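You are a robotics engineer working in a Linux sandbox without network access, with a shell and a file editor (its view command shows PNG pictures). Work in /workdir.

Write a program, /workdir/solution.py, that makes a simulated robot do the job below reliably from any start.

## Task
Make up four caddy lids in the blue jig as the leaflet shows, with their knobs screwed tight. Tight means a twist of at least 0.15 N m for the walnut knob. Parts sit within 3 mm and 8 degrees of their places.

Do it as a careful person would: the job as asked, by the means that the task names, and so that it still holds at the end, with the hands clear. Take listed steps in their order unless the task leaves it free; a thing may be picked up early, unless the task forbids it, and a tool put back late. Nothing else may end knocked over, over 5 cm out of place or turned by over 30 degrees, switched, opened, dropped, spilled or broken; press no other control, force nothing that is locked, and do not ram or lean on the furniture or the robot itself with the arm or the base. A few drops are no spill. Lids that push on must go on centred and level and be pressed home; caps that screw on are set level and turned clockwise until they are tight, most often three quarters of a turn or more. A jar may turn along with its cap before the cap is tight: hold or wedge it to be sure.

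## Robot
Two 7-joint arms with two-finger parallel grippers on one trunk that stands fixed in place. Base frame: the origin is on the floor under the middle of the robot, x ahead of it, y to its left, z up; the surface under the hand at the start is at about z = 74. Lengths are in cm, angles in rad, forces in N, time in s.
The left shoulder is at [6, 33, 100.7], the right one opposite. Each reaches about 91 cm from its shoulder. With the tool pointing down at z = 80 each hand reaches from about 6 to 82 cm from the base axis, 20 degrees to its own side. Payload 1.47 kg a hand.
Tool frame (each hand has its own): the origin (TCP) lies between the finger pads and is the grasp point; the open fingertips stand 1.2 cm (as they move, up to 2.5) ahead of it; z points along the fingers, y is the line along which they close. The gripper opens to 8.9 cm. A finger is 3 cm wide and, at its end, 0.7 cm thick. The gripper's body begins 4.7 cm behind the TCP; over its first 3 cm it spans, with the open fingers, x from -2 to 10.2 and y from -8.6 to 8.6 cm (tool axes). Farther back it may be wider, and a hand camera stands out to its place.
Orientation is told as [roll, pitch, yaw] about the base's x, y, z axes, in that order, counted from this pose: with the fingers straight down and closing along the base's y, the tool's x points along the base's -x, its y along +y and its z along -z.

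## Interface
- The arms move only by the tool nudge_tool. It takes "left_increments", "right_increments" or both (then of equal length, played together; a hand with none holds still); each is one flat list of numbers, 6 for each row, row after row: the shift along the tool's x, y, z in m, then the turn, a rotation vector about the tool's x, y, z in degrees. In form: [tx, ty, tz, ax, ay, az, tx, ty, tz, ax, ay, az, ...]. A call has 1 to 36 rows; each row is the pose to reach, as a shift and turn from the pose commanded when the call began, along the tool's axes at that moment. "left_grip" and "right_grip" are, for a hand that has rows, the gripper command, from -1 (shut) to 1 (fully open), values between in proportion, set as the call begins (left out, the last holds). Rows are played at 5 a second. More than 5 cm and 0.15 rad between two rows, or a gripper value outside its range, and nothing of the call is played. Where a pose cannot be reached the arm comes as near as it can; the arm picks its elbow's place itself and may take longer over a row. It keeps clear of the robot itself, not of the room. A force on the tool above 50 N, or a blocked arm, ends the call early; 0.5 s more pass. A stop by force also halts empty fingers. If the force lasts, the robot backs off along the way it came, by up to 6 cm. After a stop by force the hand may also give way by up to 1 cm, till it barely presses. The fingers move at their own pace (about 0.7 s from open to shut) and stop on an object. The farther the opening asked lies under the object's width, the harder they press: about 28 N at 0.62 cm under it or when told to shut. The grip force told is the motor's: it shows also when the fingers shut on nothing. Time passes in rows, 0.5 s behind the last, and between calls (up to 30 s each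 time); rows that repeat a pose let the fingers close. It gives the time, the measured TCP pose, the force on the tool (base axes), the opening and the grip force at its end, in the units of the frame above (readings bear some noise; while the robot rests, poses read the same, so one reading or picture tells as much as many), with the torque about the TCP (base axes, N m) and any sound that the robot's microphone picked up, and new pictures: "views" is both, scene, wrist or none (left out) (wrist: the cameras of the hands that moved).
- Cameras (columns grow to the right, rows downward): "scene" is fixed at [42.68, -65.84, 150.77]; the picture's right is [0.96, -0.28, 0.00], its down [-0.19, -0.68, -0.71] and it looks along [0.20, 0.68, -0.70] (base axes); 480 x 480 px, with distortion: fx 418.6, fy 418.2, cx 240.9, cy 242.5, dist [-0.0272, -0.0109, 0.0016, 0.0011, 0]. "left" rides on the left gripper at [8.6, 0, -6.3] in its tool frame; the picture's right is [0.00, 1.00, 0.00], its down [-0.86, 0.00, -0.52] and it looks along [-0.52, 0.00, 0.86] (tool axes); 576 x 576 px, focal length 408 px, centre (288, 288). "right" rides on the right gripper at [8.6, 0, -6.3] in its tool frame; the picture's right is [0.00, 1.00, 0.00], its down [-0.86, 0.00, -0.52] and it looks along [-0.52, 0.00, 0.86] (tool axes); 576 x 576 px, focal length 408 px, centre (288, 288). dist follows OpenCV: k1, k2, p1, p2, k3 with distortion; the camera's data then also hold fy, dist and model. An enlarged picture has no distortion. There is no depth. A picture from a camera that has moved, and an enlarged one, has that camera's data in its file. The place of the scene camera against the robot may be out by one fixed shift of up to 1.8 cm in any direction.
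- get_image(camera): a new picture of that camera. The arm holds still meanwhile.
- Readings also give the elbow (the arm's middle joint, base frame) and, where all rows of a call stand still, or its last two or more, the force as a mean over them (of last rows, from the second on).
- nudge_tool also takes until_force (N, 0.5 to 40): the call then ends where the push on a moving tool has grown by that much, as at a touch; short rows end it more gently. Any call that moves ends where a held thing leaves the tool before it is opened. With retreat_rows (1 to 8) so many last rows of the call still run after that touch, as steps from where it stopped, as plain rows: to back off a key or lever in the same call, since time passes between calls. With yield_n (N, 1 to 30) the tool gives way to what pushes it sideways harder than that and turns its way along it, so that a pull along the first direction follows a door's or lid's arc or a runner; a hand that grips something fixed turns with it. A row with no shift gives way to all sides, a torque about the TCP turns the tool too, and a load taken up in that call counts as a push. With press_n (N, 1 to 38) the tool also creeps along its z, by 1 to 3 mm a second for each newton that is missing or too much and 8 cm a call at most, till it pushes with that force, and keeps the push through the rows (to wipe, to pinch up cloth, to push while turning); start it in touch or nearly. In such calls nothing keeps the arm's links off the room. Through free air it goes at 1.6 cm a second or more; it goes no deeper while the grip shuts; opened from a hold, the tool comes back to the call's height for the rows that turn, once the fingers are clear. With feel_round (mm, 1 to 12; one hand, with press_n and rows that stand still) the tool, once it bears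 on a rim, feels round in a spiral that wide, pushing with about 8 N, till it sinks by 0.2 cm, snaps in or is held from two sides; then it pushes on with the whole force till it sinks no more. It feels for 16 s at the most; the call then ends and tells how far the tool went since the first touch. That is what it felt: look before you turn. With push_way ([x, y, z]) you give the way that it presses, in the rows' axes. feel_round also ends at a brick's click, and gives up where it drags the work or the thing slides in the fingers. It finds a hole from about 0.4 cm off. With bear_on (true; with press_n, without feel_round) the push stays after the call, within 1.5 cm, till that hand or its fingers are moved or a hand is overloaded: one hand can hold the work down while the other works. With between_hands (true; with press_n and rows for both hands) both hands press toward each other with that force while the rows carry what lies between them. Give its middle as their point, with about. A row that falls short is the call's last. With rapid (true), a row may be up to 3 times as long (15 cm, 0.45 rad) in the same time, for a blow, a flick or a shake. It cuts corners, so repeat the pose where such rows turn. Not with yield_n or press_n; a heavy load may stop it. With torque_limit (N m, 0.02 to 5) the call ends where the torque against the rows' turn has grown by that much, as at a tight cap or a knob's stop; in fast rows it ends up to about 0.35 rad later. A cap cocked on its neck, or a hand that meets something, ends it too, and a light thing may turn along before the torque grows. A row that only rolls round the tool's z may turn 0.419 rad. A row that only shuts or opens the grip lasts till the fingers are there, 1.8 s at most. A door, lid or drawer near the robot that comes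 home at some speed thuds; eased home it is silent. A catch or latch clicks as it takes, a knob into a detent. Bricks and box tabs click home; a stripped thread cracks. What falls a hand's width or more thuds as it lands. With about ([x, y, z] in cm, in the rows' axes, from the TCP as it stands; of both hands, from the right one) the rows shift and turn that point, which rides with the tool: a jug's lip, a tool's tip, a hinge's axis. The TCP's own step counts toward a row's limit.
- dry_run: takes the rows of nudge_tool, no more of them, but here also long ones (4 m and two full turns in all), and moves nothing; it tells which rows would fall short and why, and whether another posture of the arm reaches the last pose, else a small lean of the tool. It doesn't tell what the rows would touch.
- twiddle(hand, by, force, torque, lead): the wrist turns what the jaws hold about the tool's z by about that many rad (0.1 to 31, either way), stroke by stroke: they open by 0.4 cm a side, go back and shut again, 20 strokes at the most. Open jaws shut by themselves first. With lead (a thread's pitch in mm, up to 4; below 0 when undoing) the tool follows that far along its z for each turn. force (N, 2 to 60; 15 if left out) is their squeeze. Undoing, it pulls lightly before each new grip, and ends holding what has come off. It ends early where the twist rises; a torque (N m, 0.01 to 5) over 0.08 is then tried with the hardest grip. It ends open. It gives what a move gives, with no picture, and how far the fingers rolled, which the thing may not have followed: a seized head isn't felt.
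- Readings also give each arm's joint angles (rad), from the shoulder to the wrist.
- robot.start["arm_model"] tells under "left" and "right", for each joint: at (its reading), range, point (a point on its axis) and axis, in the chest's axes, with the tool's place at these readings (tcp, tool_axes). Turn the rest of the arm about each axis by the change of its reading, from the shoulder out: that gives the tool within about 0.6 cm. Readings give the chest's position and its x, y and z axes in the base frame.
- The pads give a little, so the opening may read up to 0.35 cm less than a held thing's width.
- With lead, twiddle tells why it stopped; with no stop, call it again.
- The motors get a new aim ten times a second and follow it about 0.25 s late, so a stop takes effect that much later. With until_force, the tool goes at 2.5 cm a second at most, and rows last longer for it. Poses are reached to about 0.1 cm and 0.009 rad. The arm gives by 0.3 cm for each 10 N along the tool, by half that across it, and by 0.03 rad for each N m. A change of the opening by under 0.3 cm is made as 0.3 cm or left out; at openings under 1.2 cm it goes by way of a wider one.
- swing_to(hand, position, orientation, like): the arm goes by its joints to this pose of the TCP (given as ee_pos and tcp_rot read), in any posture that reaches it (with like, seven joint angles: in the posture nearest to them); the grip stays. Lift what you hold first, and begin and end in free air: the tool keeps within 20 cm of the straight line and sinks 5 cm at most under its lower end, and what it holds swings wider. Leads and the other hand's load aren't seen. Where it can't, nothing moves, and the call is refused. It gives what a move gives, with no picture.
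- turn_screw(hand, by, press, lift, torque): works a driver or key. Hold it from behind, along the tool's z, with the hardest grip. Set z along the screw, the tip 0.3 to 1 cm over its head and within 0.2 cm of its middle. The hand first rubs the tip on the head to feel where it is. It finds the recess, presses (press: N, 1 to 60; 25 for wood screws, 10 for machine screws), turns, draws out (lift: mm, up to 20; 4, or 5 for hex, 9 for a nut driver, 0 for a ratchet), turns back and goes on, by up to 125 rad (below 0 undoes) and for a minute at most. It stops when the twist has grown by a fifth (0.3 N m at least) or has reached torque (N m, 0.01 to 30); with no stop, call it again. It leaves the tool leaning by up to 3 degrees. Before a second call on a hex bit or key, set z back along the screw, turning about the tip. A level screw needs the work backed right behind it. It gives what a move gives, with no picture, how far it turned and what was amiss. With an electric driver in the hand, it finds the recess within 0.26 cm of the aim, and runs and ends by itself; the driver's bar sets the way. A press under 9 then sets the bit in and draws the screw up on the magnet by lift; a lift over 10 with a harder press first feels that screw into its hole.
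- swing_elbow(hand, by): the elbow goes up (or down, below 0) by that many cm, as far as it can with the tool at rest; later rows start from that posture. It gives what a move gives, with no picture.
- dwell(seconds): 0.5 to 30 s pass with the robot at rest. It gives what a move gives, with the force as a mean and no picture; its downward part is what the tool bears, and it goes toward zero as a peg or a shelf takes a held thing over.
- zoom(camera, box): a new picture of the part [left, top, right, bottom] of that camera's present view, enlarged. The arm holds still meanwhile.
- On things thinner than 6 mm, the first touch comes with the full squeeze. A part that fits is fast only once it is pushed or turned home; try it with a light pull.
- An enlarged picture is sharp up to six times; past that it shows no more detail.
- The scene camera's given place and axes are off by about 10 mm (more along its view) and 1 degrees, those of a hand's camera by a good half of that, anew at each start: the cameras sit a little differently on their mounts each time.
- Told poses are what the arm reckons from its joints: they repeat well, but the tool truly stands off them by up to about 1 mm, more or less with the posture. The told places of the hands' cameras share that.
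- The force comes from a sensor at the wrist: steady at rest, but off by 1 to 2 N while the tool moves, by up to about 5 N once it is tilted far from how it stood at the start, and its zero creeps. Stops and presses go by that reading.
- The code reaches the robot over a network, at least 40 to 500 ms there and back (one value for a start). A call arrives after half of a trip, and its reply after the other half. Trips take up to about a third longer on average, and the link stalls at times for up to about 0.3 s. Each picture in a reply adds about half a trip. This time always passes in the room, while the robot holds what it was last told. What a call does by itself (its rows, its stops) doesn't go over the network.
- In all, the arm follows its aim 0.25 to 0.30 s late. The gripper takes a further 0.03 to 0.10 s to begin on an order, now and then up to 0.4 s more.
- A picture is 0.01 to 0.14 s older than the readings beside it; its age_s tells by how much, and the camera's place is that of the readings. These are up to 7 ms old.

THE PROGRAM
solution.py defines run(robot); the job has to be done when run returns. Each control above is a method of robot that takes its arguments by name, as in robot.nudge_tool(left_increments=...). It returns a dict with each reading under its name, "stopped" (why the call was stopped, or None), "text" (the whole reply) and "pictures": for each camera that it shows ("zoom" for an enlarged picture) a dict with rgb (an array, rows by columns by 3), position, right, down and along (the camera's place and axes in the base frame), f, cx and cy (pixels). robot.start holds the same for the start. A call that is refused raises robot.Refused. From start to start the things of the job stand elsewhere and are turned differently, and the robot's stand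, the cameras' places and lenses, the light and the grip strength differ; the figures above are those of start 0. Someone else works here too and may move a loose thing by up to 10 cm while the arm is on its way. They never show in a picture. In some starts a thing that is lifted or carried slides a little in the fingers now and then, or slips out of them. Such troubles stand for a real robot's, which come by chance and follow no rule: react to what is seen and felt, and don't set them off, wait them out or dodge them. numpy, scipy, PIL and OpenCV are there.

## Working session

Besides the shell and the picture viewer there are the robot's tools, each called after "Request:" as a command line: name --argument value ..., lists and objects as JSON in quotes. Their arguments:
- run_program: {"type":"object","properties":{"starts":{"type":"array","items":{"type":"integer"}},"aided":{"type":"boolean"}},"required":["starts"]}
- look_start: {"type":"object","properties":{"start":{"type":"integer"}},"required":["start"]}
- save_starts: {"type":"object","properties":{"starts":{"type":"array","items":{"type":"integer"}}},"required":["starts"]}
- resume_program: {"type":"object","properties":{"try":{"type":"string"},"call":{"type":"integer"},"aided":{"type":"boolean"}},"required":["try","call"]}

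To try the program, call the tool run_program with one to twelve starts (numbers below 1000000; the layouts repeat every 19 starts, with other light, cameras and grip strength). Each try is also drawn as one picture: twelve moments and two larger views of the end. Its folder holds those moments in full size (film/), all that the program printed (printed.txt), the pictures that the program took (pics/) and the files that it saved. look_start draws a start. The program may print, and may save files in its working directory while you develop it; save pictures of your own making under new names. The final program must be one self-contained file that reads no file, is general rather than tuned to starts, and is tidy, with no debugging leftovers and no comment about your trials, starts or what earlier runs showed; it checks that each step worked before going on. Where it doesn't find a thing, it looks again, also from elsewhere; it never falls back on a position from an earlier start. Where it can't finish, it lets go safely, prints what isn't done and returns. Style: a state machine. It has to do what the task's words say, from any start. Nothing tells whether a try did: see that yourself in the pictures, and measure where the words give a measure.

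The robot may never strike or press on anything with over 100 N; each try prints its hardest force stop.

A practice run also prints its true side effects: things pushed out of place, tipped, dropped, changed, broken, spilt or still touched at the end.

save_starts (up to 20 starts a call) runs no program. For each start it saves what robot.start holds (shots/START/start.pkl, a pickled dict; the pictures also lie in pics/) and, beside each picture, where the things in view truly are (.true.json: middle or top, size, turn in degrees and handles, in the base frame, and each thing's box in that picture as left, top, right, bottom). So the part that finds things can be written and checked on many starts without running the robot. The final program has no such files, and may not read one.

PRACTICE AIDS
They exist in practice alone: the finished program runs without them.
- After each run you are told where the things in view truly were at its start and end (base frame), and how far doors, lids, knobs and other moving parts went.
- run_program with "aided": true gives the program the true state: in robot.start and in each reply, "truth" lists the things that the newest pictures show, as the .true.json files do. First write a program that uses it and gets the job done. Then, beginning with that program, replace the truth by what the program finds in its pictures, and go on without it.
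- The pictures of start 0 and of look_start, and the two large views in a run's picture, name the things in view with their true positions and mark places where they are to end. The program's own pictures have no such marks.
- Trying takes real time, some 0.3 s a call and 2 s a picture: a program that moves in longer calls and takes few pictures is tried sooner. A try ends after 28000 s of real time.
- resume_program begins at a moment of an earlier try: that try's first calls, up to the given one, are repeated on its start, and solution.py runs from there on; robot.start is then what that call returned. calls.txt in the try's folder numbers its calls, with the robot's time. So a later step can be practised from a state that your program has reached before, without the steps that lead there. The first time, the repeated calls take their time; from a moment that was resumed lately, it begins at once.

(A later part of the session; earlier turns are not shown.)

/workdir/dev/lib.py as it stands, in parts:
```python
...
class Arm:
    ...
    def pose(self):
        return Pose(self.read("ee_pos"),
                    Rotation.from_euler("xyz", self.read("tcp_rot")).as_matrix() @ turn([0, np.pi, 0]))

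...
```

Request:
run_program --starts '[10,11,13,14,16,17,18,4]' --aided true

```text
start 10: the program ran to its end; ended at 1973 s after 940 calls; force stops 0; side effects: none; picture: runs/013_start10/film.png
truly, at the start (base frame, cm): lid core middle [47.8, -1.1, 75.8], turned -97.0 degrees; lid seal middle [61.7, 28.0, 75.7], turned -80.0 degrees; bamboo top middle [58.0, -17.6, 74.6], turned -179.0 degrees; lid core middle [78.3, 1.0, 75.8], turned 88.0 degrees; lid seal middle [63.2, 19.2, 75.7], turned -80.0 degrees; bamboo top middle [46.1, -24.9, 74.6], turned 98.0 degrees; lid core middle [80.2, 17.0, 75.8], turned -66.0 degrees; lid seal middle [69.5, 29.4, 75.7], turned -80.0 degrees; bamboo top middle [79.4, -8.0, 74.6], turned -167.0 degrees; lid core middle [52.7, 25.0, 75.8], turned 4.0 degrees; lid seal middle [71.1, 20.6, 75.7], turned -80.0 degrees; bamboo top middle [66.9, -26.0, 74.6], turned -37.0 degrees; walnut knob middle [48.7, -16.0, 75.3], turned 136.0 degrees; walnut knob middle [49.3, -9.7, 75.3], turned -108.0 degrees; walnut knob middle [59.8, -30.8, 75.3], turned -111.0 degrees; walnut knob middle [56.5, -38.8, 75.3], turned -176.0 degrees
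truly, at the end (base frame, cm): lid core middle [58.3, 5.7, 76.6], turned -90.0 degrees; lid seal middle [58.3, -3.9, 76.4], turned -91.0 degrees; bamboo top middle [58.2, -3.9, 77.3], turned 179.0 degrees; lid core middle [67.8, 5.8, 76.6], turned 89.0 degrees; bamboo top middle [67.8, -3.8, 77.3], turned 87.0 degrees; lid core middle [67.8, -3.8, 76.6], turned -91.0 degrees; bamboo top middle [67.8, 5.8, 77.3], turned 178.0 degrees; lid core middle [58.2, -3.9, 76.6], turned 0.0 degrees; bamboo top middle [58.3, 5.7, 77.3], turned -2.0 degrees; walnut knob middle [58.3, 5.7, 79.2], turned -6.0 degrees; walnut knob middle [67.8, 5.8, 79.2], turned 50.0 degrees; walnut knob middle [67.8, -3.8, 79.2], turned 6.0 degrees; walnut knob middle [58.2, -3.9, 79.2], turned -15.0 degrees
All four lids are made up and tight.
sim 1973 s, real 2173 s, 940 calls, dir/runs/013_start10

start 11: the program ran to its end; ended at 2032 s after 1278 calls; force stops 0; side effects: none; picture: runs/013_start11/film.png
truly, at the start (base frame, cm): lid core middle [42.2, -2.8, 75.8], turned -96.0 degrees; lid seal middle [61.5, 13.6, 75.7], turned -98.0 degrees; bamboo top middle [53.2, -44.7, 74.6], turned -176.0 degrees; lid core middle [51.0, 23.0, 75.8], turned -130.0 degrees; lid seal middle [60.2, 4.6, 75.7], turned -98.0 degrees; bamboo top middle [55.7, -35.9, 74.6], turned -159.0 degrees; lid core middle [51.2, 13.5, 75.8], turned 166.0 degrees; lid seal middle [69.4, 12.4, 75.7], turned -98.0 degrees; bamboo top middle [73.3, -50.9, 74.6], turned 57.0 degrees; lid core middle [69.7, 28.3, 75.8], turned 125.0 degrees; lid seal middle [68.1, 3.5, 75.7], turned -98.0 degrees; bamboo top middle [61.1, -57.7, 74.6], turned -2.0 degrees; walnut knob middle [75.9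, -15.0, 75.3], turned -37.0 degrees; walnut knob middle [41.4, -10.6, 75.3], turned 141.0 degrees; walnut knob middle [43.6, -21.7, 75.3], turned 61.0 degrees; walnut knob middle [46.5, -49.1, 75.3], turned -118.0 degrees
truly, at the end (base frame, cm): lid core middle [53.2, -18.8, 76.6], turned -91.0 degrees; bamboo top middle [53.2, -9.1, 77.3], turned 179.0 degrees; lid core middle [62.8, -9.2, 76.6], turned -91.0 degrees; lid seal middle [62.8, -18.8, 76.4], turned -92.0 degrees; bamboo top middle [62.8, -18.9, 77.3], turned 178.0 degrees; lid core middle [62.8, -18.8, 76.6], turned 179.0 degrees; lid seal middle [53.2, -18.8, 76.4], turned -92.0 degrees; bamboo top middle [62.8, -9.2, 77.3], turned 89.0 degrees; bamboo top middle [53.2, -18.8, 77.3], turned -2.0 degrees; walnut knob middle [53.1, -9.2, 79.2], turned 45.0 degrees; walnut knob middle [53.2, -18.8, 79.2], turned -64.0 degrees; walnut knob middle [62.8, -9.2, 79.2], turned -140.0 degrees; walnut knob middle [62.8, -18.8, 79.2], turned -62.0 degrees
All four lids are made up and tight.
sim 2032 s, real 2345 s, 1278 calls, dir/runs/013_start11

start 13: the program ran to its end; ended at 1770 s after 1154 calls; force stops 0; side effects: lids knob on the floor; picture: runs/013_start13/film.png
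truly, at the start (base frame, cm): lid core middle [55.2, 17.3, 75.8], turned -63.0 degrees; lid seal middle [67.1, 27.5, 75.7], turned -107.0 degrees; bamboo top middle [47.0, -22.9, 74.6], turned -151.0 degrees; lid core middle [51.6, 28.1, 75.8], turned -43.0 degrees; lid seal middle [64.5, 18.9, 75.7], turned -107.0 degrees; bamboo top middle [75.5, -6.7, 74.6], turned 8.0 degrees; lid core middle [47.8, 4.7, 75.8], turned 161.0 degrees; lid seal middle [74.8, 25.2, 75.7], turned -107.0 degrees; bamboo top middle [45.8, -5.3, 74.6], turned 85.0 degrees; lid core middle [47.9, 48.1, 75.8], turned 1.0 degrees; lid seal middle [72.2, 16.6, 75.7], turned -107.0 degrees; bamboo top middle [67.0, -25.7, 74.6], turned -131.0 degrees; walnut knob middle [75.5, -14.7, 75.3], turned -106.0 degrees; walnut knob middle [54.1, -39.0, 75.3], turned 12.0 degrees; walnut knob middle [49.6, -35.2, 75.3], turned -8.0 degrees; walnut knob middle [68.8, -33.5, 75.3], turned -140.0 degrees
truly, at the end (base frame, cm): bamboo top middle [67.8, -8.8, 77.3], turned 178.0 degrees; lid core middle [67.8, 0.7, 76.6], turned 90.0 degrees; bamboo top middle [67.9, 0.7, 77.3], turned 0.0 degrees; bamboo top middle [58.2, 0.8, 77.3], turned -91.0 degrees; bamboo top middle [58.3, -8.9, 77.3], turned -91.0 degrees; walnut knob middle [67.8, -8.8, 79.2], turned 58.0 degrees; walnut knob middle [58.2, 0.8, 79.2], turned 172.0 degrees; walnut knob middle [58.2, -8.8, 79.2], turned 148.0 degrees
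Not done: knob of lid 1
sim 1770 s, real 2008 s, 1154 calls, dir/runs/013_start13

start 14: the program ran to its end; ended at 1506 s after 968 calls; force stops 0; side effects: none; picture: runs/013_start14/film.png
truly, at the start (base frame, cm): lid core middle [64.2, 32.7, 75.8], turned 88.0 degrees; lid seal middle [51.0, 23.3, 75.7], turned -93.0 degrees; bamboo top middle [40.8, -40.6, 74.6], turned -176.0 degrees; lid core middle [37.4, 20.2, 75.8], turned 132.0 degrees; lid seal middle [50.6, 14.3, 75.7], turned -93.0 degrees; bamboo top middle [45.5, -29.7, 74.6], turned -100.0 degrees; lid core middle [36.0, 0.3, 75.8], turned 28.0 degrees; lid seal middle [59.0, 22.9, 75.7], turned -93.0 degrees; bamboo top middle [55.3, -36.4, 74.6], turned -70.0 degrees; lid core middle [35.5, 28.5, 75.8], turned -104.0 degrees; lid seal middle [58.6, 13.9, 75.7], turned -93.0 degrees; bamboo top middle [37.4, -14.4, 74.6], turned 29.0 degrees; walnut knob middle [74.0, -46.9, 75.3], turned -86.0 degrees; walnut knob middle [63.2, -5.1, 75.3], turned -93.0 degrees; walnut knob middle [31.1, -39.4, 75.3], turned -132.0 degrees; walnut knob middle [60.0, -29.6, 75.3], turned 74.0 degrees
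truly, at the end (base frame, cm): lid core middle [57.8, -13.8, 76.6], turned 89.0 degrees; bamboo top middle [48.1, -13.8, 77.3], turned 179.0 degrees; lid seal middle [57.8, -4.2, 76.4], turned -92.0 degrees; bamboo top middle [48.2, -4.2, 77.3], turned -2.0 degrees; bamboo top middle [57.8, -13.8, 77.3], turned -91.0 degrees; lid core middle [57.8, -4.2, 76.6], turned -1.0 degrees; lid seal middle [57.8, -13.8, 76.4], turned -92.0 degrees; bamboo top middle [57.8, -4.2, 77.3], turned 88.0 degrees; walnut knob middle [57.8, -13.8, 79.2], turned 89.0 degrees; walnut knob middle [48.2, -4.2, 79.2], turned 68.0 degrees; walnut knob middle [48.2, -13.8, 79.2], turned -158.0 degrees; walnut knob middle [57.8, -4.2, 79.2], turned -129.0 degrees; seal board middle [54.8, 18.6, 74.7], turned -93.0 degrees
All four lids are made up and tight.
sim 1506 s, real 1819 s, 968 calls, dir/runs/013_start14

start 16: the program ran to its end; ended at 963 s after 731 calls; force stops 0; side effects: none; picture: runs/013_start16/film.png
truly, at the start (base frame, cm): lid core middle [54.3, 24.0, 75.8], turned -99.0 degrees; lid seal middle [70.3, 35.7, 75.7], turned -104.0 degrees; bamboo top middle [69.6, -27.4, 74.6], turned -65.0 degrees; lid core middle [73.0, 50.2, 75.8], turned -160.0 degrees; lid seal middle [68.1, 27.0, 75.7], turned -104.0 degrees; bamboo top middle [66.8, -18.3, 74.6], turned -13.0 degrees; lid core middle [55.1, 50.8, 75.8], turned -140.0 degrees; lid seal middle [78.0, 33.8, 75.7], turned -104.0 degrees; bamboo top middle [56.9, -14.3, 74.6], turned 121.0 degrees; lid core middle [49.5, 37.3, 75.8], turned 146.0 degrees; lid seal middle [75.8, 25.0, 75.7], turned -104.0 degrees; bamboo top middle [84.9, -32.6, 74.6], turned -19.0 degrees; walnut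 knob middle [54.0, 16.9, 75.3], turned 25.0 degrees; walnut knob middle [46.7, -27.7, 75.3], turned 107.0 degrees; walnut knob middle [58.4, -22.8, 75.3], turned -32.0 degrees; walnut knob middle [75.6, -11.6, 75.3], turned 83.0 degrees
truly, at the end (base frame, cm): lid core middle [72.8, 1.2, 76.6], turned 0.0 degrees; lid seal middle [63.2, 1.1, 76.4], turned -90.0 degrees; bamboo top middle [69.6, -27.4, 74.6], turned -65.0 degrees; lid core middle [63.2, 10.8, 76.6], turned -179.0 degrees; lid seal middle [63.2, 10.8, 76.4], turned 1.0 degrees; bamboo top middle [66.8, -18.3, 74.6], turned -13.0 degrees; lid core middle [72.8, 10.8, 76.6], turned 180.0 degrees; lid seal middle [72.8, 10.8, 76.4], turned -90.0 degrees; bamboo top middle [68.1, 17.6, 75.4], turned 29.0 degrees; lid core middle [63.2, 1.2, 76.6], turned -180.0 degrees; lid seal middle [72.8, 1.1, 76.4], turned -90.0 degrees; bamboo top middle [84.9, -32.6, 74.6], turned -19.0 degrees; walnut knob middle [54.0, 16.9, 75.3], turned 25.0 degrees; walnut knob middle [46.7, -27.7, 75.3], turned 107.0 degrees; walnut knob middle [58.4, -22.8, 75.3], turned -32.0 degrees; walnut knob middle [75.6, -11.6, 75.3], turned 83.0 degrees
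Not done: top of lid 1, knob of lid 1, top of lid 2, knob of lid 2, top of lid 3, knob of lid 3, top of lid 4, knob of lid 4
sim 963 s, real 1186 s, 731 calls, dir/runs/013_start16

start 17: the program ran to its end; ended at 2032 s after 1205 calls; force stops 0; side effects: lids knob on the floor; picture: runs/013_start17/film.png
truly, at the start (base frame, cm): lid core middle [52.8, 24.6, 75.8], turned -168.0 degrees; lid seal middle [63.6, 30.1, 75.7], turned -84.0 degrees; bamboo top middle [54.8, -27.7, 74.6], turned -64.0 degrees; lid core middle [48.4, 36.8, 75.8], turned 117.0 degrees; lid seal middle [64.6, 21.2, 75.7], turned -84.0 degrees; bamboo top middle [44.7, -40.8, 74.6], turned 33.0 degrees; lid core middle [74.5, 41.2, 75.8], turned 20.0 degrees; lid seal middle [71.6, 31.0, 75.7], turned -84.0 degrees; bamboo top middle [44.9, 2.8, 74.6], turned 79.0 degrees; lid core middle [51.5, 49.9, 75.8], turned -104.0 degrees; lid seal middle [72.6, 22.1, 75.7], turned -84.0 degrees; bamboo top middle [77.4, -20.6, 74.6], turned 3.0 degrees; walnut knob middle [76.6, 8.7, 75.3], turned 161.0 degrees; walnut knob middle [63.2, -17.4, 75.3], turned -143.0 degrees; walnut knob middle [66.1, -33.7, 75.3], turned 168.0 degrees; walnut knob middle [63.8, -23.6, 75.3], turned 110.0 degrees
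truly, at the end (base frame, cm): lid core middle [67.9, 5.7, 76.6], turned 180.0 degrees; bamboo top middle [58.2, 5.8, 77.3], turned 88.0 degrees; lid core middle [58.2, 5.8, 76.6], turned 90.0 degrees; lid seal middle [58.2, 5.8, 76.4], turned -92.0 degrees; bamboo top middle [58.2, -3.8, 77.3], turned -3.0 degrees; lid core middle [58.2, -3.8, 76.6], turned -1.0 degrees; lid seal middle [58.2, -3.8, 76.4], turned -2.0 degrees; bamboo top middle [67.9, 5.7, 77.3], turned 89.0 degrees; lid core middle [67.8, -3.9, 76.6], turned -90.0 degrees; bamboo top middle [67.8, -3.9, 77.3], turned -1.0 degrees; walnut knob middle [58.2, -3.8, 79.2], turned 10.0 degrees; walnut knob middle [67.8, -3.9, 79.2], turned 14.0 degrees; walnut knob middle [58.2, 5.8, 79.2], turned -63.0 degrees
Not done: knob of lid 1
sim 2032 s, real 2314 s, 1205 calls, dir/runs/013_start17

start 18: the program ran to its end; ended at 1782 s after 945 calls; force stops 0; side effects: none; picture: runs/013_start18/film.png
truly, at the start (base frame, cm): lid core middle [37.4, 17.1, 75.8], turned -62.0 degrees; lid seal middle [49.5, 18.2, 75.7], turned -77.0 degrees; bamboo top middle [43.0, -41.1, 74.6], turned 71.0 degrees; lid core middle [71.0, -11.5, 75.8], turned 69.0 degrees; lid seal middle [51.5, 9.4, 75.7], turned -77.0 degrees; bamboo top middle [48.5, -55.6, 74.6], turned -18.0 degrees; lid core middle [43.5, 31.1, 75.8], turned 19.0 degrees; lid seal middle [57.3, 20.0, 75.7], turned -77.0 degrees; bamboo top middle [63.4, -35.4, 74.6], turned 116.0 degrees; lid core middle [59.2, 39.0, 75.8], turned 92.0 degrees; lid seal middle [59.3, 11.2, 75.7], turned -77.0 degrees; bamboo top middle [55.3, -44.7, 74.6], turned -69.0 degrees; walnut knob middle [36.9, -14.0, 75.3], turned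 -20.0 degrees; walnut knob middle [73.8, -49.0, 75.3], turned -127.0 degrees; walnut knob middle [72.2, -21.6, 75.3], turned -28.0 degrees; walnut knob middle [48.0, -25.1, 75.3], turned -121.0 degrees
truly, at the end (base frame, cm): lid core middle [62.8, -4.2, 76.6], turned -1.0 degrees; lid seal middle [62.8, -4.2, 76.4], turned -2.0 degrees; lid core middle [62.8, -13.8, 76.6], turned 0.0 degrees; lid seal middle [53.2, -13.8, 76.4], turned -91.0 degrees; bamboo top middle [53.2, -13.8, 77.3], turned -2.0 degrees; lid core middle [53.2, -13.8, 76.6], turned 0.0 degrees; lid seal middle [53.2, -4.2, 76.4], turned -91.0 degrees; bamboo top middle [53.3, -4.2, 77.3], turned 89.0 degrees; lid core middle [53.2, -4.2, 76.6], turned 90.0 degrees; lid seal middle [62.8, -13.8, 76.4], turned -90.0 degrees; tea brick middle [54.0, 78.0, 74.9], turned -89.0 degrees
All four lids are made up and tight.
sim 1782 s, real 1985 s, 945 calls, dir/runs/013_start18

start 4: the program ran to its end; ended at 1511 s after 871 calls; force stops 0; side effects: none; picture: runs/013_start4/film.png
truly, at the start (base frame, cm): lid core middle [37.7, 26.1, 75.8], turned -20.0 degrees; lid seal middle [54.2, 34.9, 75.7], turned -96.0 degrees; bamboo top middle [51.6, -12.3, 74.6], turned -83.0 degrees; lid core middle [73.6, 13.6, 75.8], turned -152.0 degrees; lid seal middle [53.3, 25.9, 75.7], turned -96.0 degrees; bamboo top middle [43.2, 3.2, 74.6], turned -171.0 degrees; lid core middle [72.7, 26.8, 75.8], turned 83.0 degrees; lid seal middle [62.1, 34.1, 75.7], turned -96.0 degrees; bamboo top middle [40.3, -10.0, 74.6], turned -38.0 degrees; lid core middle [53.4, 44.4, 75.8], turned 162.0 degrees; lid seal middle [61.2, 25.1, 75.7], turned -96.0 degrees; bamboo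 top middle [64.1, -16.1, 74.6], turned 103.0 degrees; walnut knob middle [70.3, 2.4, 75.3], turned 59.0 degrees; walnut knob middle [74.3, -18.0, 75.3], turned -179.0 degrees; walnut knob middle [45.1, 10.3, 75.3], turned 16.0 degrees; walnut knob middle [53.3, -32.0, 75.3], turned -83.0 degrees
truly, at the end (base frame, cm): lid core middle [62.8, 1.2, 76.6], turned -1.0 degrees; bamboo top middle [62.8, 1.2, 77.3], turned -93.0 degrees; lid core middle [53.2, 1.2, 76.6], turned 180.0 degrees; lid seal middle [62.8, 1.2, 76.4], turned -2.0 degrees; bamboo top middle [62.8, 10.8, 77.3], turned 177.0 degrees; lid seal middle [53.2, 10.8, 76.4], turned -92.0 degrees; bamboo top middle [53.3, 1.3, 77.3], turned -1.0 degrees; lid core middle [53.2, 10.8, 76.6], turned -91.0 degrees; bamboo top middle [53.3, 10.8, 77.3], turned -92.0 degrees; walnut knob middle [62.8, 10.8, 79.2], turned 143.0 degrees; walnut knob middle [53.2, 1.2, 79.2], turned -14.0 degrees; walnut knob middle [53.2, 10.8, 79.2], turned -173.0 degrees; walnut knob middle [62.8, 1.2, 79.2], turned 78.0 degrees; seal board middle [57.7, 30.0, 74.7], turned -96.0 degrees
All four lids are made up and tight.
sim 1511 s, real 1826 s, 871 calls, kdir/runs/013_start4
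```

```bash
cd /workdir; cat > dev/rec.sh <<'EOF'
#!/bin/bash
# recovery episodes of a run, condensed
grep -E "INJECT|!!|find_astray|truth|ASTRAY|pocket None|search|inspect" runs/$1/trace.txt | grep -v "injected drop" | sed -E 's/ +/ /g; s/the (left|right) hand did not arrive: //; s/; the commanded pose.*//; s/find_astray at \[[^]]*\] ->/   fit/; s/leads.*\[\]//' | cut -c1-${2:-120}
EOF
chmod +x dev/rec.sh; dev/rec.sh 013_start13 | awk '/INJECT.*knob/{f=1} f' | head -24; echo ======; dev/rec.sh 013_start17 | awk '/INJECT.*knob/{f=1} f' | head -30; echo =====;  dev/rec.sh 013_start16 | awk '/INJECT.*top/{f=1} f' | head -14
```

```text
 INJECT nasty knob [ 66.61 -28.63 84.61]
    fit [ 67.92 -28.39 76.61] tilt 179 merit 1.15
 917 #574-586 inspect [3, 3, 3, 3] [0, 0, 0, 4]  
 917 #586-586 choose knob ASTRAY [ 67.92 -28.39 76.61] right cost 27.8 pitch 0 swing 289>283 pocket None cpu 7
    fit [ 63.59 -35.13 75.28] tilt 89 merit 0.68
 968 #603-615 inspect [3, 3, 3, 3] [0, 0, 0, 4]  
 truth [63.3, -36.4, 75.3] tilt 90
 968 #615-615 choose knob ASTRAY [ 63.59 -35.13 75.28] right cost 7.4 pitch 0 swing 281>199 pocket None 
    fit [ 69.59 -29.4 74.04] tilt 3 merit 0.99
 1017 #632-644 inspect [3, 3, 3, 3] [0, 0, 0, 4]  
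 truth [69.7, -29.3, 75.3] tilt 0
 INJECT nasty knob [ 64.42 -13.66 85.97]
 1057 #658-670 inspect [3, 3, 3, 3] [0, 0, 0, 3] leads [[56.4, -0.7, 75.5], [59.7, -1.3, 76.5]] 
 1070 #670-682 inspect [3, 3, 3, 3] [0, 0, 0, 3] leads [[59.7, -1.3, 76.5]] 
 1082 #682-694 inspect [3, 3, 3, 3] [0, 0, 0, 3]  
 1086 #694-697 search [3, 3, 3, 3] [0, 0, 0, 3]  
 1088 #697-700 search [3, 3, 3, 3] [0, 0, 0, 3]  
 1091 #700-703 search [3, 3, 3, 3] [0, 0, 0, 3]  
 1093 #703-706 search [3, 3, 3, 3] [0, 0, 0, 3]  
 1096 #706-709 search [3, 3, 3, 3] [0, 0, 0, 3]  
 1099 #709-712 search [3, 3, 3, 3] [0, 0, 0, 3]  
 1102 #712-715 search [3, 3, 3, 3] [0, 0, 0, 3]  
 1110 #715-720 search [3, 3, 3, 3] [0, 0, 0, 3]  
 1112 #720-723 search [3, 3, 3, 3] [0, 0, 0, 3]  
======
 INJECT plain knob [59.07 -6.61 85.02]
    fit [ 61.35 -14.83 75.29] tilt 90 merit 0.66
 1304 #743-755 inspect [3, 3, 4, 3] [0, 0, 0, 3]  
 truth [61.3, -13.6, 75.3] tilt 90
 1304 #755-755 choose knob ASTRAY [ 61.35 -14.83 75.29] left cost 9.7 pitch 0 swing 129>39 pocket None 
    fit [46.21 1.54 74.03] tilt 2 merit 1.03
 1356 #771-783 inspect [3, 3, 4, 3] [0, 0, 0, 3]  
 truth [46.2, 1.6, 75.3] tilt 0
 INJECT nasty knob [54.38 3.07 86.6 ]
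 1395 #795-807 inspect [3, 3, 4, 3] [0, 0, 0, 2]  
 truth [58.2, 5.8, 79.2] tilt 0
 1398 #807-810 search [3, 3, 4, 3] [0, 0, 0, 2]  
 truth [58.2, 5.8, 79.2] tilt 0
 1405 #810-815 search [3, 3, 4, 3] [0, 0, 0, 2]  
 truth [58.2, 5.8, 79.2] tilt 0
 1408 #815-818 search [3, 3, 4, 3] [0, 0, 0, 2]  
 truth [58.2, 5.8, 79.2] tilt 0
 1412 #818-821 search [3, 3, 4, 3] [0, 0, 0, 2]  
 truth [58.2, 5.8, 79.2] tilt 0
 1415 #821-824 search [3, 3, 4, 3] [0, 0, 0, 2]  
 truth [58.2, 5.8, 79.2] tilt 0
 1419 #824-827 search [3, 3, 4, 3] [0, 0, 0, 2]  
 truth [58.2, 5.8, 79.2] tilt 0
 1427 #827-833 search [3, 3, 4, 3] [0, 0, 0, 2]  
 truth [58.2, 5.8, 79.2] tilt 0
 1435 #833-838 search [3, 3, 4, 3] [0, 0, 0, 2]  
 truth [58.2, 5.8, 79.2] tilt 0
 1438 #838-841 search [3, 3, 4, 3] [0, 0, 0, 2]  
 truth [58.2, 5.8, 79.2] tilt 0
 1442 #841-844 search [3, 3, 4, 3] [0, 0, 0, 2]  
=====
 INJECT nasty top [71.38 8.41 86.39]
    fit [68.24 5.39 77.4 ] tilt 166 merit 1.44
 764 #546-558 inspect [2, 2, 2, 2] [0, 0, 4, 4]  cpu 5
 truth [68.4, 5.3, 76.8] tilt 166
 764 #558-558 choose top ASTRAY [68.24 5.39 77.4 ] left cost 30.1 pitch 0 swing 136>113 pocket None 
    fit [51.93 12.36 75.25] tilt 179 merit 1.62
 808 #572-584 inspect [2, 2, 2, 2] [0, 0, 4, 4]  
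 808 #584-584 choose top ASTRAY [51.93 12.36 75.25] left cost 18.4 pitch 0 swing 105>39 pocket None 
    fit [45.64 22.12 74.05] tilt 1 merit 1.46
 852 #598-610 inspect [2, 2, 2, 2] [0, 0, 4, 4]  
 truth [45.7, 22.2, 74.6] tilt 0
 INJECT nasty top [59.22 16.44 85.14]
    fit [67.96 17.55 75.97] tilt 168 merit 1.49
 888 #624-636 inspect [2, 2, 2, 2] [0, 0, 4, 4]  cpu 9
```

```bash
cd /workdir && ls && wc -l src/*.py dev/*.py && cat dev/mk.sh && ls runs | tail -20
```

```text
dev
pics
runs
shots
solution.py
src
start0
tile.py
tmp
    97 src/10_head.py
   187 src/20_shapes.py
   257 src/30_view.py
   180 src/35_find.py
   176 src/40_arm.py
   203 src/50_bench.py
   227 src/60_plan.py
   514 src/70_job.py
    36 dev/base0.py
    51 dev/base1.py
    10 dev/calls.py
    29 dev/collect.py
    25 dev/colors.py
    57 dev/fitjig.py
    40 dev/fitjig2.py
    26 dev/fitparts.py
    20 dev/geo.py
    44 dev/inject.py
     5 dev/kin.py
  1841 dev/lib.py
    12 dev/pic.py
     7 dev/quiet.py
    37 dev/replay.py
    32 dev/snap.py
     7 dev/t.py
    19 dev/t_ast.py
    23 dev/t_cal.py
    31 dev/t_cal2.py
    36 dev/t_cal3.py
    27 dev/t_col.py
    28 dev/t_det.py
     6 dev/t_gap.py
    12 dev/t_hand.py
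    34 dev/t_held.py
    23 dev/t_held2.py
     8 dev/t_jig.py
    18 dev/t_lean.py
    25 dev/t_plan.py
    12 dev/t_plan2.py
    19 dev/t_pull.py
    14 dev/t_relay.py
   163 dev/wrap.py
  4618 total
#!/bin/bash
# usage: mk.sh [extra.py]   -> solution.py = program + extra
cd /workdir; cat src/*.py > dev/lib.py; cat src/*.py "$@" > solution.py
010_start5
010_start7
011_start0
011_start5
012_start1
012_start2
012_start23
012_start3
012_start6
012_start7
012_start8
012_start9
013_start10
013_start11
013_start13
013_start14
013_start16
013_start17
013_start18
013_start4
```

```bash
cd /workdir && cat src/10_head.py src/20_shapes.py
```

```text
"""Makes up four caddy lids in the blue jig: cores, seals, bamboo tops, then knobs screwed tight.

Lengths are in cm and angles in rad, in the robot's base frame unless a name says otherwise.
"""
from dataclasses import dataclass, replace
from functools import cached_property
from itertools import combinations, product
from operator import attrgetter, itemgetter

import cv2
import numpy as np
from scipy.optimize import least_squares, linear_sum_assignment
from scipy.spatial.transform import Rotation

TABLE = 74.0
UP = np.array([0.0, 0.0, 1.0])
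QUARTER = np.pi / 2


# ---------------------------------------------------------------- poses

def wrap(angle, period=2 * np.pi):
    return (angle + period / 2) % period - period / 2


def turn(vector):
    return Rotation.from_rotvec(vector).as_matrix()


def turn_vector(matrix):
    return Rotation.from_matrix(matrix).as_rotvec()


def unit(vectors):
    return vectors / (np.linalg.norm(vectors, axis=-1, keepdims=True) + 1e-9)


class Pose:
    """A rigid placement; the columns of rot are its axes."""

    def __init__(self, pos=(0, 0, 0), rot=None):
        self.pos = np.array(pos, float)
        self.rot = np.eye(3) if rot is None else np.array(rot, float)

    @staticmethod
    def level(pos, yaw=0.0):
        return Pose(pos, turn(UP * yaw))

    @staticmethod
    def tool(pos, yaw, pitch=0.0, roll=0.0):
        """A hand pointing down and turned by yaw. Its closing line slopes by roll; pitch lifts the camera's side."""
        return Pose(pos, turn(UP * yaw) @ turn([roll, 0, 0]) @ turn([0, pitch + np.pi, 0]))

    def __matmul__(self, other):
        if isinstance(other, Pose):
            return Pose(self.pos + self.rot @ other.pos, self.rot @ other.rot)
        return np.asarray(other) @ self.rot.T + self.pos

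    def inverse(self):
        return Pose(-self.rot.T @ self.pos, self.rot.T)

    def shifted(self, shift):
        return Pose(self.pos + shift, self.rot)

    def nudged(self, step):
        """Shifted and turned along its own axes by the six numbers of step."""
        return self @ Pose(step[:3], turn(np.array(step[3:], float)))

    def spun(self, angle, centre):
        """Turned about the plumb line through centre."""
        spin = turn(UP * angle)
        return Pose(centre + spin @ (self.pos - centre), spin @ self.rot)

    def backed(self, distance):
        """Drawn back along its own z."""
        return self.shifted(-distance * self.rot[:, 2])

    def at_height(self, z):
        return Pose([*self.pos[:2], z], self.rot)

    @property
    def yaw(self):
        return np.arctan2(-self.rot[0, 1], self.rot[1, 1])

    @property
    def tilt(self):
        return np.arccos(np.clip(self.rot[2, 2], -1, 1))


class Setback(Exception):
    """A step did not work out."""


def apart(a, b):
    """Horizontal distance between two poses."""
    return np.linalg.norm((a.pos - b.pos)[:2])


# ---------------------------------------------------------------- shapes

def polygon(sides, half, z):
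    """Corners, anticlockwise, of a square of that half width or of a circle of that radius."""
    angles = (np.arange(sides) + 0.5) * 2 * np.pi / sides
    radius = half * np.sqrt(2) if sides == 4 else half
    return np.column_stack([radius * np.cos(angles), radius * np.sin(angles), np.full(sides, z)])


def edge_samples(start, end, face_a, face_b, sharp, spacing=0.6):
    """Rows of point, direction, the normals of the two faces, and whether a crease shows."""
    count = max(1, round(np.linalg.norm(end - start) / spacing))
    return [np.r_[start + (end - start) * (k + 0.5) / count, unit(end - start), face_a, face_b, sharp]
            for k in range(count)]


class Solid:
    """A convex stack of rings, each given as (half width, height)."""

    def __init__(self, sides, *rings):
        self.rings = np.array([polygon(sides, *ring) for ring in rings])
        following = np.roll(self.rings, -1, axis=1)
        walls = unit(np.cross(following[:-1] - self.rings[:-1], self.rings[1:] - self.rings[:-1]))
        faces = np.concatenate([np.tile(-UP, (1, sides, 1)), walls, np.tile(UP, (1, sides, 1))])
        self.normals = faces.reshape(-1, 3)
        self.offsets = (faces * np.concatenate([self.rings[:1], self.rings])).sum(2).ravel()
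        self.samples = []
        for i, k in product(range(len(rings)), range(sides)):
            top = i == len(rings) - 1
            self.samples += edge_samples(self.rings[i, k], following[i, k], faces[i, k], faces[i + 1, k],
                                         top or i == 0 or sides == 4)
            if not top and rings[i + 1][1] - rings[i][1] > 0.3:
                self.samples += edge_samples(self.rings[i, k], self.rings[i + 1, k], walls[i, k - 1],
                                             walls[i, k], False, spacing=0.35)

    def hides(self, points, eye):
        gap = self.offsets - points @ self.normals.T
        rate = (eye - points) @ self.normals.T
        crossing = gap / np.where(np.abs(rate) < 1e-9, 1e-9, rate)
        enters = np.where(rate < 0, crossing, 0).max(1)
        leaves = np.where(rate >= 0, crossing, 1).min(1)
        return leaves - enters > 0.002


class Shape:
    """The edges of a thing in its own frame. holes are rims on its upper face, hollows on its underside."""
    signed = False

    def __init__(self, *solids, holes=(), hollows=()):
        self.solids, self.holes = solids, holes
        samples = [row for solid in solids for row in solid.samples]
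        for rims, face in ((holes, UP), (hollows, -UP)):
            for rim in rims:
                for start, end in zip(rim, np.roll(rim, -1, axis=0)):
                    samples += edge_samples(start, end, face, face, True)
        self.samples = np.array(samples)
        self.corners = np.concatenate([solid.rings.reshape(-1, 3) for solid in solids])

    def edges(self, eye):
        """Points and directions of the edges that show from eye."""
        points = self.samples[:, :3]
        first, second = ((unit(eye - points) * self.samples[:, k:k + 3]).sum(1) for k in (6, 9))
        shows = (first * second < 0) | ((np.minimum(first, second) > 0.1) & (self.samples[:, 12] > 0))
        for solid in self.solids:
            shows[shows] = ~solid.hides(points[shows], eye)
        return points[shows], self.samples[shows, 3:6]


class JigShape:
    """The outlines of the jig's blue body; its origin is at the height of the pockets' floor."""
    signed = True
    FLOOR, DEPTH, CHAMFER = 0.8, 0.7, 0.12
    BODY, PLATE, LABEL, POCKET = (8.53, 8.53), (9.0, 11.5), (0.81, 2.51), (2.265, 2.265)
    POCKETS = np.array([(x, y, 0.0) for x, y in product((4.8, -4.8), (4.8, -4.8))])
    PALE_PATCHES = [np.array(list(product((-x, x), ys, zs))) for x, ys, zs in (
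        (9.2, (8.5, 11.7), (-0.8, 0)), (9.2, (-8.5, -11.7), (-0.8, 0)), (0.95, (-2.65, 2.65), (0.7, 0.75)))]

    def __init__(self):
        body, label = self.outline((0, 0, 0), self.BODY, 1, 15), self.outline((0, 0, 0), self.LABEL, -1, 7)
        pockets = [row for centre in self.POCKETS for row in self.outline(centre, self.POCKET, -1, 7)]
        self.points, self.outward = np.array(body + label + pockets).transpose(1, 0, 2)
        self.on_body, self.on_label, _ = np.repeat(np.eye(3, dtype=bool), (len(body), len(label), len(pockets)), 1)

    @staticmethod
    def outline(centre, halves, sign, count):
        rows = []
        for axis, side, share in product((0, 1), (1, -1), np.linspace(-0.75, 0.75, count)):
            normal, along = np.eye(3)[axis] * side, np.eye(3)[1 - axis]
            rows.append((centre + normal * halves[axis] + along * halves[1 - axis] * share, normal * sign))
        return rows

    def edges(self, eye):
        """Where the blue ends as seen from eye; the blue lies to the left of each direction."""
        faces_eye = ((eye - self.points) * self.outward).sum(1) > 0
        heights = np.where(self.on_label, self.DEPTH + 0.03, np.where(faces_eye, 0, self.DEPTH - self.CHAMFER))
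        shows = ~(self.on_body & faces_eye & (self.outward[:, 0] != 0))
        return (self.points + np.outer(heights, UP))[shows], np.cross(UP, self.outward)[shows]

    def pattern(self, yaw, cell):
        """A top view, 1 on the blue and 0 elsewhere, with NaN outside the jig's surroundings."""
        steps = np.arange(-round(15 / cell), round(15 / cell) + 1) * cell
        x, y = np.meshgrid(steps, steps, indexing="ij")
        local = np.abs(np.dstack([x, y]) @ turn(UP * yaw)[:2, :2])
        blue = (local < self.BODY).all(2) & ~(local < self.LABEL).all(2)
        blue &= ~(np.abs(local - self.POCKETS[0, :2]) < self.POCKET).all(2)
        return np.where((local < np.add(self.BODY, 1.5)).all(2), blue, np.nan)


JIG = JigShape()


def core_solids(z):
    """Base, step and stud of a core whose underside is at z."""
    return (Solid(4, (2.2, z + 0.08), (2.2, z + 1.38)), Solid(4, (1.8, z + 1.38), (1.8, z + 2.1), (1.66, z + 2.29)),
            Solid(8, (0.3, z + 2.29), (0.3, z + 3.58), (0.21, z + 3.7)))


@dataclass(frozen=True)
class Grip:
    """Two opposite faces that the fingers can close on. The frame's y runs through their middles."""
    frame: Pose
    width: float
    halves: tuple       # the faces' half sizes along the frame's x and z
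    cost: float = 0.0


def side_grips(count, width, half, low, high):
    return [Grip(Pose.level(UP * (low + high) / 2, yaw), width, (half, (high - low) / 2))
            for yaw in np.arange(count) * 2 * np.pi / count]


@dataclass(frozen=True, eq=False)
class Kind:
    """A kind of part. Its frame's origin is the middle of its underside, and heights count from there."""
    name: str
    shape: Shape        # on its own
    seated: Shape       # as it shows on the parts that went in before it
    grips: list         # the usual one first
    body: float         # height without the stud
    height: float       # height with the stud
    seat: float         # how far over the pocket's floor it comes to rest
    lead_in: float      # how far over its seat it may first touch
    hover: float        # how far back from its seat it lets the camera see past it
    tip_height: float   # the fingertips' lowest point
    squeeze: float      # how far under its width the fingers are asked to go
    settling: dict      # by tilt in degrees, the cost of letting it go so: low where it ends upright
    square: bool = True

    @property
    def width(self):
        return self.grips[0].width

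    @property
    def middle(self):
        return UP * self.body / 2

    def cost_of_tilt(self, tilt):
        return np.interp(np.degrees(tilt), list(self.settling), list(self.settling.values()))


CORE_SHAPE = Shape(*core_solids(0))
RING, LID = Solid(4, (2.55, 0), (2.55, 0.5)), Solid(4, (2.8, 0), (2.8, 1.2))
KNOB_SHAPE = Shape(Solid(24, (0.87, 0), (0.87, 0.4)), Solid(24, (0.87, 0.4), (1.3, 0.85), (1.3, 2.2), (1.03, 2.6)),
                   hollows=[polygon(12, 0.37, 0)])
WALL_GRIPS = [Grip(Pose.level(UP * 0.25, yaw) @ Pose((0, side * 2.2, 0)), 0.7, (0.6, 0.25), cost=1.5)
              for yaw, side in product(np.arange(4) * QUARTER, (1, -1))]
END_GRIPS = [Grip(Pose(UP * 1.3, turn([side * QUARTER, 0, 0])), 2.6, (0.6, 0.6), cost=1.0) for side in (1, -1)]

CORE = Kind("core", CORE_SHAPE, CORE_SHAPE, side_grips(4, 4.4, 2.2, 0.08, 1.38),
            body=2.3, height=3.7, seat=0.0, lead_in=0.7, hover=7.0, tip_height=0.8, squeeze=1.6,
            settling={0: 0, 50: 4, 70: 13, 98: 13, 110: 25})
SEAL = Kind("seal", Shape(RING, holes=[polygon(4, 1.845, 0.5)]), Shape(RING, core_solids(-1.4)[2]),
            side_grips(4, 5.1, 2.55, 0, 0.5) + WALL_GRIPS,
            body=0.5, height=0.5, seat=1.4, lead_in=0.9, hover=6.0, tip_height=-0.4, squeeze=0.7,
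            settling={0: 0, 65: 5, 90: 13, 115: 5, 180: 0})
TOP = Kind("top", Shape(LID, holes=[polygon(12, 0.4, 1.2)], hollows=[polygon(4, 1.9, 0)]),
           Shape(LID, core_solids(-1.9)[2]), side_grips(4, 5.6, 2.8, 0, 1.2),
           body=1.2, height=1.2, seat=1.9, lead_in=1.8, hover=6.0, tip_height=0.25, squeeze=1.2,
           settling={0: 0, 70: 6, 80: 12, 95: 13, 103: 30})
KNOB = Kind("knob", KNOB_SHAPE, KNOB_SHAPE, side_grips(24, 2.6, 0.5, 0.85, 2.2) + END_GRIPS,
            body=2.6, height=2.6, seat=3.63, lead_in=0.2, hover=3.5, tip_height=0.5, squeeze=2.6,
            settling={0: 0, 18: 4, 35: 24, 90: 16, 125: 22, 140: 34}, square=False)
KINDS = (CORE, SEAL, TOP, KNOB)
RAILS = 1.5          # height of the rails on which the seals are laid out
THREAD = 0.53        # how far a knob sinks from the thread's start till it is tight
PITCH = 0.1          # how far it sinks in one turn
```

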